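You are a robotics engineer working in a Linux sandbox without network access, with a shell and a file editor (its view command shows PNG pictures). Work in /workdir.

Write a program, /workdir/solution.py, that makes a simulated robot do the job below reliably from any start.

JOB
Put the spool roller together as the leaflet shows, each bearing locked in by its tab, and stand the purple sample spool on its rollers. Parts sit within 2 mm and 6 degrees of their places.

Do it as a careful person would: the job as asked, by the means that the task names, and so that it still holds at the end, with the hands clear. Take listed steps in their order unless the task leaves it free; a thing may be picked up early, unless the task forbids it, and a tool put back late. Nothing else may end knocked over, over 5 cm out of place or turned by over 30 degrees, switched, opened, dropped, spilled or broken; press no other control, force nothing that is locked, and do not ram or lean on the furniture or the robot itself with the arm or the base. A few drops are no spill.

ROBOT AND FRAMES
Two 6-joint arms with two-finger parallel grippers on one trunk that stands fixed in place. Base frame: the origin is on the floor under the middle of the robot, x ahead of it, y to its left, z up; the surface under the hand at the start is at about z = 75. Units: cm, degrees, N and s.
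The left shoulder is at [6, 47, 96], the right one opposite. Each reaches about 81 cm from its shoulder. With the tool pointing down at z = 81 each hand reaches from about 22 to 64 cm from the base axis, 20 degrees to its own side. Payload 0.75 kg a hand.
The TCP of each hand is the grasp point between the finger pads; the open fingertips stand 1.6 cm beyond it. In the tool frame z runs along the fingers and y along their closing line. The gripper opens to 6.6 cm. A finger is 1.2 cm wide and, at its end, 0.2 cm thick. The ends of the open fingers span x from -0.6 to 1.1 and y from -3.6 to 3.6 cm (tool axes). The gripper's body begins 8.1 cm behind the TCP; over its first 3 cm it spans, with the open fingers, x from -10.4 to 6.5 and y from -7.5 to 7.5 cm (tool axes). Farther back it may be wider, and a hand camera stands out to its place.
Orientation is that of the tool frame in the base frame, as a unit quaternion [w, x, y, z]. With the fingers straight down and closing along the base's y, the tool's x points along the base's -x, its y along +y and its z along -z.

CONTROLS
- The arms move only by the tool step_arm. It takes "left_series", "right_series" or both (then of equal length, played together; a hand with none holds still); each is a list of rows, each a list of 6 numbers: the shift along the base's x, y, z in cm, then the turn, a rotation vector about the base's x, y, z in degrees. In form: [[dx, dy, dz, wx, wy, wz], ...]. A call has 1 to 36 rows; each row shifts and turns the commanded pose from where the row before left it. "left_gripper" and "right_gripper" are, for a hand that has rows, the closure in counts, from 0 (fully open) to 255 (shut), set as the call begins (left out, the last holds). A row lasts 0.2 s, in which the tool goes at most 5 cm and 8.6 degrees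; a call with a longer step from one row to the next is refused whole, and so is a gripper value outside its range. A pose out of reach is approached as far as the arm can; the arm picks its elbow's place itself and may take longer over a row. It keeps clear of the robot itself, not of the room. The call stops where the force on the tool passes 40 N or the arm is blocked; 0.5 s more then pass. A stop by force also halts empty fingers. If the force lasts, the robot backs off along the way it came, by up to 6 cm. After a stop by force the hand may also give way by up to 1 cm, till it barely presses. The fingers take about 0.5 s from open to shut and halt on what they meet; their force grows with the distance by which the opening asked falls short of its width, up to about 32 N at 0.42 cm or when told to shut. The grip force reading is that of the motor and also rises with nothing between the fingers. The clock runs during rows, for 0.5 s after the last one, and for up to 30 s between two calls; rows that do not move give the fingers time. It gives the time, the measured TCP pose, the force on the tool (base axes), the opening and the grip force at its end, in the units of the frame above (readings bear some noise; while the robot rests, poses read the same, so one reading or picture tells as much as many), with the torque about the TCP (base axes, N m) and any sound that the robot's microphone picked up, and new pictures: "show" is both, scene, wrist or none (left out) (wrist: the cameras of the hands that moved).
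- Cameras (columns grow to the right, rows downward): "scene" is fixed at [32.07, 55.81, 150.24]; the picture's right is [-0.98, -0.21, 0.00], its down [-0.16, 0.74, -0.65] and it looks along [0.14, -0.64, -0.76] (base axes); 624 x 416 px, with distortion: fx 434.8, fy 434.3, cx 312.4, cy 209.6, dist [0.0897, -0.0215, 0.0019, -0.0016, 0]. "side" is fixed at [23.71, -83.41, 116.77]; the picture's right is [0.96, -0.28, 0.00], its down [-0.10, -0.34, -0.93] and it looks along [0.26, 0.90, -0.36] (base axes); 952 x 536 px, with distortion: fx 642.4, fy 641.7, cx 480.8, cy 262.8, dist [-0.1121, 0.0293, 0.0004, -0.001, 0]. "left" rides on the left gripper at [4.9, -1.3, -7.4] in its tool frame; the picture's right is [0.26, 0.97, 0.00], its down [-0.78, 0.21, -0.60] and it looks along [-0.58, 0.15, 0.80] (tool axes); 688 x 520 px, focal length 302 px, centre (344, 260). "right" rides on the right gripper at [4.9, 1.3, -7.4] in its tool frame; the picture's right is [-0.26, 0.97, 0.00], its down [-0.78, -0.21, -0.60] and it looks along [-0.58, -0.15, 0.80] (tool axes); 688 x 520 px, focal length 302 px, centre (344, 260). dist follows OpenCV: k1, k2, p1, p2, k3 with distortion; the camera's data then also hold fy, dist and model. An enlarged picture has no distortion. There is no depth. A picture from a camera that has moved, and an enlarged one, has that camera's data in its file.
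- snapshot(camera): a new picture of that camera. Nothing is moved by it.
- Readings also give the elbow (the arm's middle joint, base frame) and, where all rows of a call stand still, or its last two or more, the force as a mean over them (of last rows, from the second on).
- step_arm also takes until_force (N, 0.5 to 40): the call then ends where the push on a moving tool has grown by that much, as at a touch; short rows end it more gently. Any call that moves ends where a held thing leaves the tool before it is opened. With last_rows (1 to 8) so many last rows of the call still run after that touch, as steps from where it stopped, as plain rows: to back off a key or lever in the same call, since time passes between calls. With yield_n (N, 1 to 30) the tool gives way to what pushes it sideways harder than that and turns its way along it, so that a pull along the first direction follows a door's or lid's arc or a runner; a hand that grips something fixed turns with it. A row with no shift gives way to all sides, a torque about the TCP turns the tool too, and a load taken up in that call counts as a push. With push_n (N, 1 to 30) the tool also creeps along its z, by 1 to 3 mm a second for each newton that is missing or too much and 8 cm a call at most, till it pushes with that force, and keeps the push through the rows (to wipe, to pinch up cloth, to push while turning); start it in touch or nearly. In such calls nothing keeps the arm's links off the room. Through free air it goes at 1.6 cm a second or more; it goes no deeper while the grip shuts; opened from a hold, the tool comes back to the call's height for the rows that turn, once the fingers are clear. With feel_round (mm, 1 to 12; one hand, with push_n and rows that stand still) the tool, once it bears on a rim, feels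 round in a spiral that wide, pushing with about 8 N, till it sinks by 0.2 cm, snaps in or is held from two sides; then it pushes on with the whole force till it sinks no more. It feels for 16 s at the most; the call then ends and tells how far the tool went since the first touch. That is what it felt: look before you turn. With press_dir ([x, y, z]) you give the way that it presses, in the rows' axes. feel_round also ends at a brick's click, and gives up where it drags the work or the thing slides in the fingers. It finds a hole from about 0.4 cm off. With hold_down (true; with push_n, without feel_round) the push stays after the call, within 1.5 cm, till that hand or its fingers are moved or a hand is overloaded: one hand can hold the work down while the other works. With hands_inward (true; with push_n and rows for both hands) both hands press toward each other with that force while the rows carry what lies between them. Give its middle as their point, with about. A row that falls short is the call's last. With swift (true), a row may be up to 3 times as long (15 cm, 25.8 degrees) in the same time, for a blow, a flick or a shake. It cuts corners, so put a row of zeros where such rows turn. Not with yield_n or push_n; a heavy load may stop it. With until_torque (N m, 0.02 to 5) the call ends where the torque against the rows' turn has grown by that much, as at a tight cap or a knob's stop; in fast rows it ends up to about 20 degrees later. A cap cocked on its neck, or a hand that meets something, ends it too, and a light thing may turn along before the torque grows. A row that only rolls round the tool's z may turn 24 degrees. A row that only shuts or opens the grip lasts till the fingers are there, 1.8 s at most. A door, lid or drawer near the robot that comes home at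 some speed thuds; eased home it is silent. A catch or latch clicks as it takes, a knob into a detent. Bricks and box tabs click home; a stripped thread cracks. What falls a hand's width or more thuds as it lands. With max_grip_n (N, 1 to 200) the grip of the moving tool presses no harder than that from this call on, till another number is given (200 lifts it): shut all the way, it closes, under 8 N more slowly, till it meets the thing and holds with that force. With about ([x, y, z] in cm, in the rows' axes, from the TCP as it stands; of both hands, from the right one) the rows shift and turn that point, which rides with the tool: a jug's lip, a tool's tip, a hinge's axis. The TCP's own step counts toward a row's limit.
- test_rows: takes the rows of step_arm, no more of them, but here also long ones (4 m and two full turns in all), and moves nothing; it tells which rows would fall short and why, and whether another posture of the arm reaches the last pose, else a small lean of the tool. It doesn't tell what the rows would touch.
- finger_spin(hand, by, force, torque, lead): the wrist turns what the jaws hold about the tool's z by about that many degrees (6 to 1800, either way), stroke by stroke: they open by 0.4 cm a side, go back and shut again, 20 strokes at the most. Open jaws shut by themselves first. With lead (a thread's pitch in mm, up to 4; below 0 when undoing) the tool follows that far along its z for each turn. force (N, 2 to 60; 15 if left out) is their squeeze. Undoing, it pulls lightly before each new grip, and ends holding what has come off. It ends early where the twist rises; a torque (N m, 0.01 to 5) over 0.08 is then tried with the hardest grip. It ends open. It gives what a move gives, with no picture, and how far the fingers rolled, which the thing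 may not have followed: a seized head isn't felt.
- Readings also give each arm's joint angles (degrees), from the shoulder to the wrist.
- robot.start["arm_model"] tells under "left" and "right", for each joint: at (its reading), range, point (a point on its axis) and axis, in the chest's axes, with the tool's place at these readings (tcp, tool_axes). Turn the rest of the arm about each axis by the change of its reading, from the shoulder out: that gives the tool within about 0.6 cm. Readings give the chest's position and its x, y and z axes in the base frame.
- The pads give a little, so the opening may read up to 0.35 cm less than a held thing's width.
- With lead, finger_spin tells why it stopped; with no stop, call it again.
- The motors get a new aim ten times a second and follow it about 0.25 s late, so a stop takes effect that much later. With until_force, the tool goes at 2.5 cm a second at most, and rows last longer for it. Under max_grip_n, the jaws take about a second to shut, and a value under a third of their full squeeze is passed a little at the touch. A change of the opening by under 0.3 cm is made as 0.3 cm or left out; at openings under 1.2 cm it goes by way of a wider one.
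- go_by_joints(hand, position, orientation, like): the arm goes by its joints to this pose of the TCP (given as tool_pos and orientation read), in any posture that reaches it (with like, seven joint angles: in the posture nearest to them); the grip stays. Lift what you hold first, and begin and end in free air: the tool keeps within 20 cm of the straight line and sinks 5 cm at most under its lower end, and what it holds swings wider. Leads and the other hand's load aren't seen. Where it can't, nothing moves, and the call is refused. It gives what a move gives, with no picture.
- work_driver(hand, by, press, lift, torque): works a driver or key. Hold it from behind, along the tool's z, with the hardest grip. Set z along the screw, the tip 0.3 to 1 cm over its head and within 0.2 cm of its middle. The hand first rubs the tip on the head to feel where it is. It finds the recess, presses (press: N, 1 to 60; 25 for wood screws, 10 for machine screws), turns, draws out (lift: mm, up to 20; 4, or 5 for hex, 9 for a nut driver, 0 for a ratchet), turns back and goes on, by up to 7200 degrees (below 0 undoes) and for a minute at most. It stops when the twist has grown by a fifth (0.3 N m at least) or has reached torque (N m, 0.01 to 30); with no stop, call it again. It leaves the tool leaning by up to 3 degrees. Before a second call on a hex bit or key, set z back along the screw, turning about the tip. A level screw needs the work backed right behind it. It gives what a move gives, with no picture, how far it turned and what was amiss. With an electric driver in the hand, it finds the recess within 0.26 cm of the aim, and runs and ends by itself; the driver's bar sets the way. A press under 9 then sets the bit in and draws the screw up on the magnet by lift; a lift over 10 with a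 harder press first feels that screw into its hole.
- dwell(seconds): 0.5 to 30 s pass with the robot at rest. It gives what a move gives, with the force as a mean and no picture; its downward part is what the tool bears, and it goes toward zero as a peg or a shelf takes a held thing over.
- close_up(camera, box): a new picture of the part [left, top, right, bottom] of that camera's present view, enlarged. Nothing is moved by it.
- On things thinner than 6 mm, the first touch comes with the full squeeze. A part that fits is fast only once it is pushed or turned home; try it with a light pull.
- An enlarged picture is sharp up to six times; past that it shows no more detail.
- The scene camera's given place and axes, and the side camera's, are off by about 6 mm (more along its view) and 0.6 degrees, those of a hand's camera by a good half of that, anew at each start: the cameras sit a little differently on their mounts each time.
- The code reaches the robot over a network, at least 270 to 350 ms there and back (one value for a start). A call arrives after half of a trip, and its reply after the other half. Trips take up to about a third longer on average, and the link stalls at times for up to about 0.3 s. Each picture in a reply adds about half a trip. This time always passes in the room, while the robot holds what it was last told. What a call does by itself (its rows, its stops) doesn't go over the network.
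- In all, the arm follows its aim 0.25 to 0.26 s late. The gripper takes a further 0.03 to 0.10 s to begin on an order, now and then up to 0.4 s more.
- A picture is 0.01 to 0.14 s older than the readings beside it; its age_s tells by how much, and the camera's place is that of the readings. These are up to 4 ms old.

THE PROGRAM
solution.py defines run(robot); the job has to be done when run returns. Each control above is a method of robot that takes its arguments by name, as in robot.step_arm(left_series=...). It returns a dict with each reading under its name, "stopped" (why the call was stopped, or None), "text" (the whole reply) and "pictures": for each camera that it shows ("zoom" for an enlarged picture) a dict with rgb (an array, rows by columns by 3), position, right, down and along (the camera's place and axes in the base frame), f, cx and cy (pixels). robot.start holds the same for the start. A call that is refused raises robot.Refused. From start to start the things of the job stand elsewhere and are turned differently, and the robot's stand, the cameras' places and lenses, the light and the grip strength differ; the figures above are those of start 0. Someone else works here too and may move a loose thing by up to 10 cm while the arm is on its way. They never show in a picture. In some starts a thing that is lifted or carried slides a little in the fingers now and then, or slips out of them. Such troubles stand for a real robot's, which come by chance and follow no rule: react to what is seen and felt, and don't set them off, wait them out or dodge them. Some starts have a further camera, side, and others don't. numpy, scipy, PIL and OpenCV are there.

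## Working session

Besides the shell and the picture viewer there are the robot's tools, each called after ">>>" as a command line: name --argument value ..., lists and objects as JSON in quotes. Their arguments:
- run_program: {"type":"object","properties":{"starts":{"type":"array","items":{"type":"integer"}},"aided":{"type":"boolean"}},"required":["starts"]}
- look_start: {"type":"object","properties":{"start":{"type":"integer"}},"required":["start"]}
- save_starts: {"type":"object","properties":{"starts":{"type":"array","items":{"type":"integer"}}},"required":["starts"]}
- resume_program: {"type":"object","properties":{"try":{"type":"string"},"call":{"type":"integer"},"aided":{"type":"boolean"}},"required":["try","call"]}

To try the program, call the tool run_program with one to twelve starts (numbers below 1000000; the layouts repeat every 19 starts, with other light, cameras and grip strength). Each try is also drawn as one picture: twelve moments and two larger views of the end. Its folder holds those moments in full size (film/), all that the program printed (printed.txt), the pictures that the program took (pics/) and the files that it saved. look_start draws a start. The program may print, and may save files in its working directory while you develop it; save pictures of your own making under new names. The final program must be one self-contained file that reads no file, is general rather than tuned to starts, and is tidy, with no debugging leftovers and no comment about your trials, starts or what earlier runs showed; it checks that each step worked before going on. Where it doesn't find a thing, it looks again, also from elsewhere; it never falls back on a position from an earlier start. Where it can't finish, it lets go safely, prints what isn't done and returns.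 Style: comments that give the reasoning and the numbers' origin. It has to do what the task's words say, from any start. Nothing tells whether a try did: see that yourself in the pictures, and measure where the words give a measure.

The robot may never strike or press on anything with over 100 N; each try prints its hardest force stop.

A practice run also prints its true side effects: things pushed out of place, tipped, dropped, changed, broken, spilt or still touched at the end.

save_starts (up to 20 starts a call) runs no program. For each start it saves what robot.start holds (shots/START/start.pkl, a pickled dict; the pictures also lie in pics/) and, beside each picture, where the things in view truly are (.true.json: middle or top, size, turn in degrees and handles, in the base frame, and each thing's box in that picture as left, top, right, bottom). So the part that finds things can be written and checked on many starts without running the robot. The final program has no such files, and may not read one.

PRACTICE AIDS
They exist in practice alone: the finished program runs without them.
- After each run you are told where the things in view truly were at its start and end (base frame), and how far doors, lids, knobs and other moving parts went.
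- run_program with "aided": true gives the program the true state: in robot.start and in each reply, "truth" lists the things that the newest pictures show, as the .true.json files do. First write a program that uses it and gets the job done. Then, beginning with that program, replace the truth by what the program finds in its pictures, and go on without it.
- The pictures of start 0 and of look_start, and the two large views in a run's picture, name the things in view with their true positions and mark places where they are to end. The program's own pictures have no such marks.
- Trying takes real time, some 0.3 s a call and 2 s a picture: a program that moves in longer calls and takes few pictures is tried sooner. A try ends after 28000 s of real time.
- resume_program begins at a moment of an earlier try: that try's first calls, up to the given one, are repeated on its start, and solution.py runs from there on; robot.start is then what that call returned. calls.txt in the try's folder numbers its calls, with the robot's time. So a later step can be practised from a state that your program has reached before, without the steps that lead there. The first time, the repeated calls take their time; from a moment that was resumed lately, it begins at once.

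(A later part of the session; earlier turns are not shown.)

>>> run_program --starts '[232,233,234,235,236,237,238,239,240,241,242,243]'

```text
start 232: the program ran to its end; ended at 1845 s after 829 calls; force stops 0; side effects: none; picture: runs/055_start232/film.png
truly, at the start (base frame, cm): roller base middle [45.1, -7.2, 75.7], turned 81.0 degrees; side frame middle [45.9, 6.6, 77.9], turned 93.0 degrees; roller middle [51.7, 15.3, 76.7], turned -87.0 degrees; small bearing middle [40.7, 11.7, 76.5], turned -87.0 degrees; locking tab middle [39.9, 16.5, 77.2], turned -87.0 degrees; small bearing middle [45.7, 12.0, 76.5], turned -87.0 degrees; locking tab middle [45.4, 16.8, 77.2], turned -87.0 degrees; side frame middle [48.1, -25.0, 77.9], turned -93.0 degrees; roller middle [55.9, -32.1, 76.7], turned -83.0 degrees; small bearing middle [42.8, -30.1, 76.5], turned -93.0 degrees; locking tab middle [41.5, -38.6, 75.9], turned -63.0 degrees; small bearing middle [49.7, -33.0, 76.5], turned -144.0 degrees; locking tab middle [46.3, -39.2, 75.9], turned 132.0 degrees; filament guide middle [44.9, 27.0, 77.7], turned -87.0 degrees; sample spool middle [47.0, -46.1, 82.0], turned -93.0 degrees; roller tray middle [45.3, 19.0, 75.6], turned -87.0 degrees
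truly, at the end (base frame, cm): roller base middle [42.1, -7.7, 75.7], turned -90.0 degrees; side frame middle [42.1, -3.4, 77.9], turned 91.0 degrees; roller middle [39.1, -7.8, 78.8], turned -89.0 degrees; small bearing middle [45.1, -3.8, 78.8], turned -89.0 degrees; locking tab middle [39.2, -12.1, 80.0], turned 91.0 degrees; small bearing middle [39.0, -3.9, 78.8], turned -89.0 degrees; locking tab middle [39.0, -3.4, 80.0], turned -89.0 degrees; side frame middle [42.1, -12.0, 77.9], turned -89.0 degrees; roller middle [45.1, -7.6, 78.8], turned 91.0 degrees; small bearing middle [39.1, -11.6, 78.8], turned 90.0 degrees; locking tab middle [45.1, -3.3, 80.0], turned 91.0 degrees; small bearing middle [45.1, -11.5, 78.8], turned 91.0 degrees; locking tab middle [45.2, -12.0, 80.0], turned 91.0 degrees; filament guide middle [36.5, -7.7, 77.7], turned -90.0 degrees; sample spool middle [42.1, -7.7, 85.5], turned 91.0 degrees; spool tray middle [47.4, -37.3, 75.6], turned -93.0 degrees

start 233: the program ran to its end; ended at 2083 s after 940 calls; force stops 0; side effects: none; picture: runs/055_start233/film.png
truly, at the start (base frame, cm): roller base middle [41.5, -13.9, 75.7], turned -107.0 degrees; side frame middle [43.7, 0.8, 77.9], turned 89.0 degrees; roller middle [50.0, 9.0, 76.7], turned -91.0 degrees; small bearing middle [38.7, 6.2, 76.5], turned -91.0 degrees; locking tab middle [38.4, 11.0, 77.2], turned -91.0 degrees; small bearing middle [43.7, 6.1, 76.5], turned -91.0 degrees; locking tab middle [43.9, 10.9, 77.2], turned -91.0 degrees; side frame middle [41.0, -29.1, 77.9], turned -87.0 degrees; roller middle [47.6, -37.2, 76.7], turned -87.0 degrees; small bearing middle [36.2, -34.7, 76.5], turned -87.0 degrees; locking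 tab middle [36.0, -39.5, 77.2], turned -87.0 degrees; small bearing middle [41.2, -34.4, 76.5], turned -87.0 degrees; locking tab middle [41.5, -39.2, 77.2], turned -87.0 degrees; filament guide middle [44.1, 21.1, 77.7], turned -91.0 degrees; sample spool middle [42.1, -50.2, 82.0], turned -87.0 degrees; roller tray middle [43.9, 13.1, 75.6], turned -91.0 degrees
truly, at the end (base frame, cm): roller base middle [37.4, -12.7, 75.7], turned -89.0 degrees; side frame middle [37.5, -17.0, 77.9], turned -89.0 degrees; roller middle [40.5, -12.7, 78.8], turned -89.0 degrees; small bearing middle [40.5, -16.5, 78.8], turned -89.0 degrees; locking tab middle [40.3, -8.2, 80.0], turned -89.0 degrees; locking tab middle [34.4, -8.3, 80.0], turned -89.0 degrees; side frame middle [37.4, -8.4, 77.9], turned 91.0 degrees; roller middle [34.4, -12.8, 78.8], turned 91.0 degrees; small bearing middle [34.3, -8.9, 78.8], turned -89.0 degrees; locking tab middle [40.5, -17.0, 80.0], turned 91.0 degrees; small bearing middle [34.5, -16.6, 78.8], turned 91.0 degrees; locking tab middle [34.5, -17.1, 80.0], turned 91.0 degrees; filament guide middle [31.8, -12.8, 77.7], turned -89.0 degrees; sample spool middle [37.4, -12.7, 85.5], turned -89.0 degrees; spool tray middle [41.7, -41.4, 75.6], turned -88.0 degrees; battery cell middle [56.0, 34.0, 75.9], turned 0.0 degrees

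start 234: the program ran to its end; ended at 1950 s after 932 calls; force stops 0; side effects: none; picture: runs/055_start234/film.png
truly, at the start (base frame, cm): roller base middle [52.9, -3.5, 75.7], turned 178.0 degrees; side frame middle [46.8, 10.2, 77.9], turned 89.0 degrees; roller middle [53.1, 18.5, 76.7], turned -91.0 degrees; small bearing middle [41.9, 15.7, 76.5], turned -91.0 degrees; locking tab middle [41.5, 20.5, 77.2], turned -91.0 degrees; small bearing middle [46.9, 15.6, 76.5], turned -91.0 degrees; locking tab middle [46.9, 20.4, 77.2], turned -91.0 degrees; side frame middle [46.8, -19.2, 77.9], turned -90.0 degrees; roller middle [53.0, -27.5, 76.7], turned -90.0 degrees; small bearing middle [41.0, -22.7, 76.5], turned 144.0 degrees; locking tab middle [41.3, -29.3, 77.2], turned -90.0 degrees; small bearing middle [46.8, -24.5, 76.5], turned -90.0 degrees; locking tab middle [44.3, -32.5, 75.9], turned -76.0 degrees; filament guide middle [47.1, 30.6, 77.7], turned -91.0 degrees; sample spool middle [46.9, -40.3, 82.0], turned -90.0 degrees; roller tray middle [47.0, 22.6, 75.6], turned -91.0 degrees
truly, at the end (base frame, cm): roller base middle [42.7, -3.4, 75.7], turned -89.0 degrees; side frame middle [42.7, 0.9, 77.9], turned 91.0 degrees; roller middle [45.8, -3.3, 78.8], turned -89.0 degrees; small bearing middle [45.7, 0.6, 78.8], turned -89.0 degrees; locking tab middle [45.7, 1.1, 80.0], turned -89.0 degrees; small bearing middle [39.7, 0.5, 78.8], turned -89.0 degrees; locking tab middle [39.7, 1.0, 80.0], turned -89.0 degrees; side frame middle [42.8, -7.7, 77.9], turned -89.0 degrees; roller middle [39.7, -3.4, 78.8], turned 91.0 degrees; small bearing middle [39.8, -7.3, 78.8], turned -89.0 degrees; locking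 tab middle [39.9, -7.8, 80.0], turned -89.0 degrees; small bearing middle [45.9, -7.2, 78.8], turned 91.0 degrees; locking tab middle [45.9, -7.7, 80.0], turned 91.0 degrees; filament guide middle [37.1, -3.5, 77.7], turned -89.0 degrees; sample spool middle [53.0, -34.6, 82.0], turned 0.0 degrees; spool tray middle [46.8, -31.5, 75.6], turned -90.0 degrees

start 235: the program ran to its end; ended at 1950 s after 818 calls; force stops 0; side effects: none; picture: runs/055_start235/film.png
truly, at the start (base frame, cm): roller base middle [50.1, -4.6, 75.7], turned 72.0 degrees; side frame middle [51.7, 10.5, 77.9], turned 95.0 degrees; roller middle [57.1, 19.3, 76.7], turned -85.0 degrees; small bearing middle [46.2, 15.4, 76.5], turned -85.0 degrees; locking tab middle [45.3, 20.1, 77.2], turned -85.0 degrees; small bearing middle [51.2, 15.8, 76.5], turned -85.0 degrees; locking tab middle [50.8, 20.6, 77.2], turned -85.0 degrees; side frame middle [51.8, -19.2, 77.9], turned -90.0 degrees; roller middle [58.0, -27.5, 76.7], turned -90.0 degrees; small bearing middle [46.8, -26.6, 76.5], turned 52.0 degrees; locking tab middle [46.3, -29.3, 77.2], turned -90.0 degrees; small bearing middle [53.6, -24.6, 76.5], turned 1.0 degrees; locking tab middle [53.7, -30.4, 76.3], turned 121.0 degrees; filament guide middle [49.9, 30.8, 77.7], turned -85.0 degrees; sample spool middle [51.9, -40.3, 82.0], turned -90.0 degrees; spool tray middle [51.8, -31.5, 75.6], turned -90.0 degrees
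truly, at the end (base frame, cm): roller base middle [47.7, -2.3, 75.7], turned -89.0 degrees; side frame middle [47.6, 2.0, 77.9], turned 91.0 degrees; roller middle [57.1, 19.4, 76.7], turned -85.0 degrees; small bearing middle [46.2, 15.4, 76.5], turned -85.0 degrees; locking tab middle [45.3, 20.2, 77.2], turned -85.0 degrees; small bearing middle [51.2, 15.9, 76.5], turned -85.0 degrees; locking tab middle [50.8, 20.7, 77.2], turned -85.0 degrees; side frame middle [47.7, -6.6, 77.9], turned -89.0 degrees; roller middle [50.4, -0.3, 77.7], turned 5.0 degrees; small bearing middle [46.8, -26.6, 76.5], turned 52.0 degrees; locking tab middle [46.3, -29.3, 77.2], turned -90.0 degrees; small bearing middle [53.6, -24.6, 76.5], turned 1.0 degrees; locking tab middle [53.7, -30.4, 76.3], turned 121.0 degrees; filament guide middle [49.9, 30.8, 77.7], turned -85.0 degrees; sample spool middle [51.9, -40.3, 82.0], turned -90.0 degrees; spool tray middle [51.8, -31.5, 75.6], turned -90.0 degrees

start 236: the program ran to its end; ended at 2194 s after 996 calls; force stops 0; side effects: none; picture: runs/055_start236/film.png
truly, at the start (base frame, cm): roller base middle [43.4, -0.5, 75.7], turned -92.0 degrees; side frame middle [34.6, 12.4, 77.9], turned 91.0 degrees; roller middle [40.7, 20.9, 76.7], turned -89.0 degrees; small bearing middle [29.5, 17.7, 76.5], turned -89.0 degrees; locking tab middle [28.9, 22.5, 77.2], turned -89.0 degrees; small bearing middle [34.5, 17.8, 76.5], turned -89.0 degrees; locking tab middle [34.4, 22.6, 77.2], turned -89.0 degrees; side frame middle [36.8, -14.2, 77.9], turned -90.0 degrees; roller middle [43.0, -22.5, 76.7], turned -90.0 degrees; small bearing middle [31.8, -19.5, 76.5], turned -90.0 degrees; locking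 tab middle [31.3, -24.3, 77.2], turned -90.0 degrees; small bearing middle [39.3, -20.9, 76.5], turned 76.0 degrees; locking tab middle [33.9, -29.0, 75.9], turned 160.0 degrees; filament guide middle [34.2, 32.8, 77.7], turned -89.0 degrees; sample spool middle [36.9, -35.3, 82.0], turned -90.0 degrees; spool tray middle [36.8, -26.5, 75.6], turned -90.0 degrees
truly, at the end (base frame, cm): roller base middle [34.9, 0.2, 75.7], turned -90.0 degrees; side frame middle [34.9, 4.5, 77.9], turned 90.0 degrees; roller middle [38.0, 0.2, 78.8], turned -90.0 degrees; small bearing middle [31.9, 4.0, 78.8], turned 90.0 degrees; locking tab middle [37.9, 4.6, 80.0], turned -90.0 degrees; small bearing middle [37.9, 4.1, 78.8], turned 90.0 degrees; locking tab middle [38.0, -4.1, 80.0], turned 91.0 degrees; side frame middle [35.0, -4.1, 77.9], turned -90.0 degrees; roller middle [31.9, 0.2, 78.8], turned 90.0 degrees; small bearing middle [38.0, -3.6, 78.8], turned 90.0 degrees; locking tab middle [31.9, 4.6, 80.0], turned -90.0 degrees; locking tab middle [32.0, -4.2, 80.0], turned 90.0 degrees; filament guide middle [29.3, 0.2, 77.7], turned -90.0 degrees; sample spool middle [35.0, 0.3, 85.5], turned 90.0 degrees; spool tray middle [37.0, -26.5, 75.6], turned -90.0 degrees; roller tray middle [34.4, 24.7, 75.6], turned -89.0 degrees
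truly, parts that move: brass insert slides from 0 (shut) to 3 (open) mm: 0 at the start, 0 to 0 on the way, 0 at the end

start 237: the program ran to its end; ended at 1619 s after 741 calls; force stops 0; side effects: none; picture: runs/055_start237/film.png
truly, at the start (base frame, cm): roller base middle [35.3, -0.3, 75.7], turned -85.0 degrees; side frame middle [32.7, 12.9, 77.9], turned 88.0 degrees; roller middle [39.1, 21.0, 76.7], turned -92.0 degrees; small bearing middle [27.8, 18.4, 76.5], turned -92.0 degrees; locking tab middle [27.5, 23.2, 77.2], turned -92.0 degrees; small bearing middle [32.8, 18.2, 76.5], turned -92.0 degrees; locking tab middle [33.0, 23.0, 77.2], turned -92.0 degrees; side frame middle [32.0, -15.2, 77.9], turned -91.0 degrees; roller middle [38.1, -23.7, 76.7], turned -91.0 degrees; small bearing middle [26.9, -20.4, 76.5], turned -91.0 degrees; locking tab middle [26.3, -25.2, 77.2], turned -91.0 degrees; small bearing middle [31.9, -20.5, 76.5], turned -91.0 degrees; locking tab middle [31.8, -25.3, 77.2], turned -91.0 degrees; filament guide middle [33.3, 33.2, 77.7], turned -92.0 degrees; sample spool middle [31.7, -36.3, 82.0], turned -91.0 degrees; spool tray middle [31.8, -27.5, 75.6], turned -91.0 degrees
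truly, at the end (base frame, cm): roller base middle [35.0, -0.3, 75.7], turned -85.0 degrees; side frame middle [34.5, 4.0, 77.9], turned 95.0 degrees; roller middle [38.0, -0.1, 78.8], turned -85.0 degrees; small bearing middle [37.6, 3.7, 78.8], turned 95.0 degrees; locking tab middle [31.5, 3.7, 80.0], turned -85.0 degrees; small bearing middle [31.6, 3.2, 78.8], turned -85.0 degrees; locking tab middle [37.5, 4.3, 80.0], turned -85.0 degrees; side frame middle [35.3, -4.6, 77.9], turned -85.0 degrees; roller middle [31.9, -0.7, 78.8], turned 95.0 degrees; small bearing middle [38.3, -3.9, 78.8], turned 95.0 degrees; locking tab middle [38.3, -4.4, 80.0], turned -85.0 degrees; small bearing middle [32.3, -4.5, 78.8], turned 95.0 degrees; locking tab middle [32.3, -5.0, 80.0], turned 95.0 degrees; filament guide middle [29.4, -0.8, 77.7], turned 97.0 degrees; sample spool middle [35.0, -0.3, 85.6], turned 95.0 degrees; spool tray middle [31.7, -27.5, 75.6], turned -91.0 degrees
truly, parts that move: insert press knob slides from 0 (shut) to 75 (open) mm: -0 at the start, -0 to -0 on the way, -0 at the end

start 238: the program ran to its end; ended at 2552 s after 1172 calls; force stops 0; side effects: sr key01 on the floor; picture: runs/055_start238/film.png
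truly, at the start (base frame, cm): roller base middle [52.9, -7.8, 75.7], turned 165.0 degrees; side frame middle [48.6, 7.3, 77.9], turned 90.0 degrees; roller middle [54.7, 15.7, 76.7], turned -90.0 degrees; small bearing middle [43.5, 12.6, 76.5], turned -90.0 degrees; locking tab middle [43.0, 17.4, 77.2], turned -90.0 degrees; small bearing middle [48.5, 12.6, 76.5], turned -90.0 degrees; locking tab middle [48.5, 17.4, 77.2], turned -90.0 degrees; side frame middle [46.8, -24.2, 77.9], turned -90.0 degrees; roller middle [53.0, -32.5, 76.7], turned -90.0 degrees; small bearing middle [41.8, -29.5, 76.5], turned -90.0 degrees; locking tab middle [41.3, -34.3, 77.2], turned -90.0 degrees; small bearing middle [46.8, -29.5, 76.5], turned -90.0 degrees; locking tab middle [46.8, -34.3, 77.2], turned -90.0 degrees; filament guide middle [48.5, 27.6, 77.7], turned -90.0 degrees; sample spool middle [46.7, -46.3, 82.0], turned -86.0 degrees; roller tray middle [48.5, 19.6, 75.6], turned -90.0 degrees
truly, at the end (base frame, cm): roller base middle [44.0, -6.3, 75.7], turned -85.0 degrees; side frame middle [43.6, -2.0, 77.9], turned 95.0 degrees; roller middle [47.0, -6.1, 78.8], turned -85.0 degrees; small bearing middle [46.6, -2.3, 78.8], turned -85.0 degrees; locking tab middle [40.6, -2.2, 80.0], turned -85.0 degrees; small bearing middle [40.7, -2.8, 78.8], turned -85.0 degrees; locking tab middle [25.1, -80.8, 0.5], turned 87.0 degrees; side frame middle [44.3, -10.6, 77.9], turned -85.0 degrees; roller middle [41.0, -6.6, 78.8], turned 95.0 degrees; small bearing middle [47.3, -10.0, 78.8], turned -85.0 degrees; locking tab middle [47.3, -10.5, 80.0], turned -85.0 degrees; locking tab middle [41.4, -11.0, 80.0], turned 95.0 degrees; filament guide middle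 [48.5, 27.6, 77.7], turned -90.0 degrees; sample spool middle [46.8, -46.2, 82.0], turned -87.0 degrees; spool tray middle [46.9, -36.5, 75.6], turned -90.0 degrees; roller tray middle [48.5, 19.6, 75.6], turned -90.0 degrees
truly, parts that move: brass insert slides from 0 (shut) to 3 (open) mm: 0 at the start, 0 to 0 on the way, 0 at the end

start 239: the program ran to its end; ended at 505 s after 233 calls; force stops 0; side effects: none; picture: runs/055_start239/film.png
truly, at the start (base frame, cm): roller base middle [55.5, 5.1, 75.7], turned -163.0 degrees; side frame middle [45.4, 19.0, 77.9], turned 90.0 degrees; roller middle [51.7, 27.3, 76.7], turned -90.0 degrees; small bearing middle [40.4, 24.4, 76.5], turned -90.0 degrees; locking tab middle [40.0, 29.2, 77.2], turned -90.0 degrees; small bearing middle [45.4, 24.4, 76.5], turned -90.0 degrees; locking tab middle [45.5, 29.2, 77.2], turned -90.0 degrees; side frame middle [46.8, -9.2, 77.9], turned -90.0 degrees; roller middle [53.0, -17.5, 76.7], turned -90.0 degrees; small bearing middle [41.8, -14.5, 76.5], turned -90.0 degrees; locking tab middle [44.4, -23.6, 75.9], turned 140.0 degrees; small bearing middle [46.8, -14.5, 76.5], turned -90.0 degrees; locking tab middle [46.8, -19.3, 77.2], turned -90.0 degrees; filament guide middle [45.6, 39.4, 77.7], turned -90.0 degrees; sample spool middle [46.9, -30.3, 82.0], turned -90.0 degrees; spool tray middle [46.8, -21.5, 75.6], turned -90.0 degrees
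truly, at the end (base frame, cm): roller base middle [41.4, 3.4, 75.7], turned -91.0 degrees; side frame middle [45.4, 19.0, 77.9], turned 90.0 degrees; roller middle [51.7, 27.3, 76.7], turned -90.0 degrees; small bearing middle [40.4, 24.4, 76.5], turned -90.0 degrees; locking tab middle [40.0, 29.2, 77.2], turned -90.0 degrees; small bearing middle [45.4, 24.4, 76.5], turned -90.0 degrees; locking tab middle [45.5, 29.2, 77.2], turned -90.0 degrees; side frame middle [41.4, -1.0, 77.9], turned -91.0 degrees; roller middle [53.0, -17.5, 76.7], turned -90.0 degrees; small bearing middle [41.8, -14.5, 76.5], turned -90.0 degrees; locking tab middle [44.4, -23.6, 75.9], turned 140.0 degrees; small bearing middle [46.8, -14.5, 76.5], turned -90.0 degrees; locking tab middle [46.8, -19.3, 77.2], turned -90.0 degrees; filament guide middle [45.6, 39.4, 77.7], turned -90.0 degrees; sample spool middle [46.9, -30.3, 82.0], turned -90.0 degrees; roller tray middle [45.5, 31.4, 75.6], turned -90.0 degrees

start 240: the program ran to its end; ended at 1918 s after 884 calls; force stops 0; side effects: none; picture: runs/055_start240/film.png
truly, at the start (base frame, cm): roller base middle [35.7, -11.0, 75.7], turned -100.0 degrees; side frame middle [30.8, 4.5, 77.9], turned 91.0 degrees; roller middle [36.8, 13.0, 76.7], turned -89.0 degrees; small bearing middle [25.7, 9.8, 76.5], turned -89.0 degrees; locking tab middle [25.1, 14.6, 77.2], turned -89.0 degrees; small bearing middle [30.7, 9.9, 76.5], turned -89.0 degrees; locking tab middle [30.6, 14.7, 77.2], turned -89.0 degrees; side frame middle [33.1, -25.0, 77.9], turned -93.0 degrees; roller middle [38.9, -33.6, 76.7], turned -93.0 degrees; small bearing middle [27.8, -30.1, 76.5], turned -93.0 degrees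; locking tab middle [27.0, -39.7, 75.9], turned 107.0 degrees; small bearing middle [33.0, -37.1, 76.5], turned -137.0 degrees; locking tab middle [35.0, -40.9, 75.9], turned 115.0 degrees; filament guide middle [30.4, 24.9, 77.7], turned -89.0 degrees; sample spool middle [32.2, -46.2, 82.0], turned -93.0 degrees; roller tray middle [30.5, 16.9, 75.6], turned -89.0 degrees
truly, at the end (base frame, cm): roller base middle [34.2, -8.8, 75.7], turned -91.0 degrees; side frame middle [34.2, -13.1, 77.9], turned -91.0 degrees; roller middle [31.2, -8.8, 78.8], turned -91.0 degrees; small bearing middle [37.2, -12.7, 78.8], turned -90.0 degrees; locking tab middle [37.3, -4.5, 80.0], turned 89.0 degrees; locking tab middle [31.3, -4.4, 80.0], turned -91.0 degrees; side frame middle [34.3, -4.5, 77.9], turned 89.0 degrees; roller middle [37.3, -8.9, 78.8], turned -91.0 degrees; small bearing middle [31.2, -12.6, 78.8], turned 89.0 degrees; locking tab middle [31.2, -13.1, 80.0], turned 89.0 degrees; locking tab middle [37.2, -13.2, 80.0], turned 89.0 degrees; filament guide middle [28.6, -8.7, 77.7], turned -90.0 degrees; sample spool middle [34.3, -8.7, 85.5], turned -91.0 degrees; spool tray middle [32.5, -37.4, 75.6], turned -92.0 degrees; battery cell middle [46.0, 39.0, 75.9], turned 0.0 degrees; roller tray middle [30.7, 16.9, 75.6], turned -89.0 degrees

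start 241: the program ran to its end; ended at 1676 s after 776 calls; force stops 0; side effects: none; picture: runs/055_start241/film.png
truly, at the start (base frame, cm): roller base middle [51.1, 0.0, 75.7], turned -95.0 degrees; side frame middle [47.4, 14.3, 77.9], turned 89.0 degrees; roller middle [53.8, 22.5, 76.7], turned -91.0 degrees; small bearing middle [42.5, 19.7, 76.5], turned -91.0 degrees; locking tab middle [42.1, 24.5, 77.2], turned -91.0 degrees; small bearing middle [47.5, 19.6, 76.5], turned -91.0 degrees; locking tab middle [47.6, 24.4, 77.2], turned -91.0 degrees; side frame middle [47.5, -14.4, 77.9], turned -91.0 degrees; roller middle [51.6, -27.9, 76.7], turned 134.0 degrees; small bearing middle [42.4, -19.7, 76.5], turned -91.0 degrees; locking tab middle [41.9, -24.5, 77.2], turned -91.0 degrees; small bearing middle [48.6, -17.6, 76.5], turned -81.0 degrees; locking tab middle [44.6, -30.2, 75.9], turned -178.0 degrees; filament guide middle [47.8, 34.6, 77.7], turned -91.0 degrees; sample spool middle [47.1, -38.9, 82.0], turned 88.0 degrees; spool tray middle [47.3, -26.7, 75.6], turned -91.0 degrees
truly, at the end (base frame, cm): roller base middle [43.6, 0.0, 75.7], turned -90.0 degrees; side frame middle [43.7, 4.3, 77.9], turned 90.0 degrees; roller middle [40.6, 0.0, 78.8], turned -90.0 degrees; small bearing middle [40.6, -4.5, 78.8], turned 89.0 degrees; locking tab middle [42.2, 24.5, 77.2], turned -91.0 degrees; locking tab middle [47.7, 24.4, 77.2], turned -91.0 degrees; side frame middle [43.6, -4.3, 77.9], turned -91.0 degrees; roller middle [46.6, -0.1, 78.8], turned 89.0 degrees; small bearing middle [42.1, -9.0, 76.1], turned 105.0 degrees; locking tab middle [41.8, -24.5, 77.2], turned -91.0 degrees; small bearing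 middle [40.6, -3.8, 78.8], turned -91.0 degrees; locking tab middle [44.5, -30.2, 75.9], turned -178.0 degrees; filament guide middle [47.8, 34.6, 77.7], turned -91.0 degrees; sample spool middle [47.1, -38.9, 82.0], turned 88.0 degrees; spool tray middle [47.3, -26.8, 75.6], turned -91.0 degrees; roller tray middle [47.7, 26.6, 75.6], turned -91.0 degrees
truly, parts that move: brass insert slides from 0 (shut) to 3 (open) mm: 0 at the start, 0 to 0 on the way, 0 at the end

start 242: the program ran to its end; ended at 2110 s after 988 calls; force stops 0; side effects: none; picture: runs/055_start242/film.png
truly, at the start (base frame, cm): roller base middle [47.7, -10.5, 75.7], turned -87.0 degrees; side frame middle [46.3, 6.7, 77.9], turned 85.0 degrees; roller middle [53.2, 14.4, 76.7], turned -95.0 degrees; small bearing middle [41.8, 12.5, 76.5], turned -95.0 degrees; locking tab middle [41.7, 17.3, 77.2], turned -95.0 degrees; small bearing middle [46.7, 12.0, 76.5], turned -95.0 degrees; locking tab middle [47.2, 16.8, 77.2], turned -95.0 degrees; side frame middle [47.0, -23.4, 77.9], turned -89.0 degrees; roller middle [53.0, -34.2, 76.7], turned 84.0 degrees; small bearing middle [42.1, -28.8, 76.5], turned -89.0 degrees; locking tab middle [41.7, -33.6, 77.2], turned -89.0 degrees; small bearing middle [47.1, -28.7, 76.5], turned -89.0 degrees; locking tab middle [47.8, -39.5, 75.9], turned -109.0 degrees; filament guide middle [48.2, 27.0, 77.7], turned -95.0 degrees; sample spool middle [47.5, -44.5, 82.0], turned -89.0 degrees; roller tray middle [47.4, 19.0, 75.6], turned -95.0 degrees
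truly, at the end (base frame, cm): roller base middle [42.8, -7.1, 75.7], turned -90.0 degrees; side frame middle [42.8, -2.8, 77.9], turned 90.0 degrees; roller middle [45.8, -7.0, 78.8], turned -90.0 degrees; small bearing middle [39.8, -3.3, 78.8], turned -90.0 degrees; locking tab middle [39.8, -2.7, 80.0], turned -90.0 degrees; small bearing middle [45.8, -3.2, 78.8], turned -90.0 degrees; locking tab middle [45.8, -2.7, 80.0], turned -90.0 degrees; side frame middle [42.9, -11.4, 77.9], turned -90.0 degrees; roller middle [39.8, -7.0, 78.8], turned -90.0 degrees; small bearing middle [45.9, -10.9, 78.8], turned 90.0 degrees; locking tab middle [39.9, -11.5, 80.0], turned -90.0 degrees; locking tab middle [45.9, -11.4, 80.0], turned 90.0 degrees; filament guide middle [47.1, -25.3, 76.2], turned -29.0 degrees; sample spool middle [47.5, -44.5, 82.0], turned -89.0 degrees; spool tray middle [47.3, -35.7, 75.6], turned -89.0 degrees; roller tray middle [47.6, 18.8, 75.6], turned -95.0 degrees

start 243: the program ran to its end; ended at 2159 s after 994 calls; force stops 0; side effects: none; picture: runs/055_start243/film.png
truly, at the start (base frame, cm): roller base middle [42.5, -10.0, 75.7], turned -90.0 degrees; side frame middle [35.5, 3.7, 77.9], turned 83.0 degrees; roller middle [42.6, 11.3, 76.7], turned -97.0 degrees; small bearing middle [31.1, 9.6, 76.5], turned -97.0 degrees; locking tab middle [31.2, 14.4, 77.2], turned -97.0 degrees; small bearing middle [36.1, 9.0, 76.5], turned -97.0 degrees; locking tab middle [36.7, 13.8, 77.2], turned -97.0 degrees; side frame middle [36.1, -23.8, 77.9], turned -87.0 degrees; roller middle [42.7, -31.8, 76.7], turned -87.0 degrees; small bearing middle [31.4, -29.4, 76.5], turned -87.0 degrees; locking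 tab middle [31.1, -34.2, 77.2], turned -87.0 degrees; small bearing middle [39.0, -30.0, 76.5], turned 118.0 degrees; locking tab middle [39.1, -36.4, 75.9], turned 150.0 degrees; filament guide middle [37.8, 23.9, 77.7], turned -97.0 degrees; sample spool middle [37.3, -44.9, 82.0], turned -87.0 degrees; roller tray middle [36.9, 16.0, 75.6], turned -97.0 degrees
truly, at the end (base frame, cm): roller base middle [33.4, -8.3, 75.7], turned -92.0 degrees; side frame middle [33.5, -4.0, 77.9], turned 88.0 degrees; roller middle [30.3, -8.2, 78.8], turned 88.0 degrees; small bearing middle [31.0, 9.5, 76.5], turned -97.0 degrees; locking tab middle [31.1, 14.3, 77.2], turned -97.0 degrees; small bearing middle [30.4, -4.4, 78.8], turned -92.0 degrees; locking tab middle [36.6, 13.7, 77.2], turned -97.0 degrees; side frame middle [33.2, -12.6, 77.9], turned -92.0 degrees; roller middle [36.3, -8.4, 78.8], turned 88.0 degrees; small bearing middle [30.2, -12.7, 78.8], turned 88.0 degrees; locking tab middle [31.4, -34.0, 77.2], turned -88.0 degrees; small bearing middle [30.2, -12.0, 78.8], turned 88.0 degrees; locking tab middle [39.2, -36.4, 75.9], turned 150.0 degrees; filament guide middle [37.8, 23.8, 77.7], turned -97.0 degrees; sample spool middle [37.4, -44.8, 82.0], turned -87.0 degrees; spool tray middle [37.0, -36.0, 75.6], turned -88.0 degrees
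truly, parts that move: brass insert slides from 0 (shut) to 3 (open) mm: 0 at the start, 0 to 0 on the way, 0 at the end
```

```bash
cd /workdir/dev; ls; ls src; wc -l src/*; ls ../runs | tail -8
```

```text
a1.py
a2.py
a3.py
astcmp.py
base.py
base_fit.pkl
bearing_fit.pkl
build.sh
cal.pkl
chaos.py
chaos2.py
cmp.py
cp.py
dbg.py
dev.py
e.py
e1.py
e10.py
e11.py
e12.py
e13.py
e14.py
e15.py
e16.py
e17.py
e18.py
e19.py
e2.py
e20.py
e21.py
e22.py
e23.py
e24.py
e25.py
e26.py
e27.py
e28.py
e3.py
e4.py
e5.py
e6.py
e7.py
e8.py
e9.py
ed.py
f1.py
f2.py
fn.sh
frame_fit.pkl
full.py
geo.py
guide_fit.pkl
h1.py
h2.py
holds.pkl
ld.py
lib.py
lib_before.py
lint.py
log.txt
m_fing.py
m_frame.py
m_rest.py
mc.py
mc_bearing.pkl
mc_frame.pkl
mc_guide.pkl
mc_roller.pkl
mc_spool.pkl
mc_tab.pkl
mkhold.py
mont.py
off.py
olddev.py
quiet.py
rawof.py
roller_fit.pkl
shape.py
sm.py
solution_048.py
solution_050.py
spool_fit.pkl
src
src_bak1
src_bak10
src_bak11
src_bak12
src_bak13
src_bak13b
src_bak14
src_bak2
src_bak3
src_bak4
src_bak5
src_bak6
src_bak7
src_bak8
src_bak9
t1.py
t10.py
t11.py
t12.py
t13.py
t14.py
t2.py
t20.py
t21.py
t22.py
t23.py
t24.py
t3.py
t4.py
t5.py
t6.py
t7.py
t8.py
t9.py
tab_fit.pkl
thold.py
truth.pkl
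tsits.py
tsits2.py
tsits3.py
vh.py
x.py
10_geo.py
20_shapes.py
30_arm.py
40_vision.py
50_kinds.py
60_calib.py
70_cell.py
80_plan.py
85_hands.py
90_job.py
   122 src/10_geo.py
   381 src/20_shapes.py
   280 src/30_arm.py
   309 src/40_vision.py
   171 src/50_kinds.py
    67 src/60_calib.py
   316 src/70_cell.py
   217 src/80_plan.py
   226 src/85_hands.py
   586 src/90_job.py
  2675 total
055_start236
055_start237
055_start238
055_start239
055_start240
055_start241
055_start242
055_start243
```

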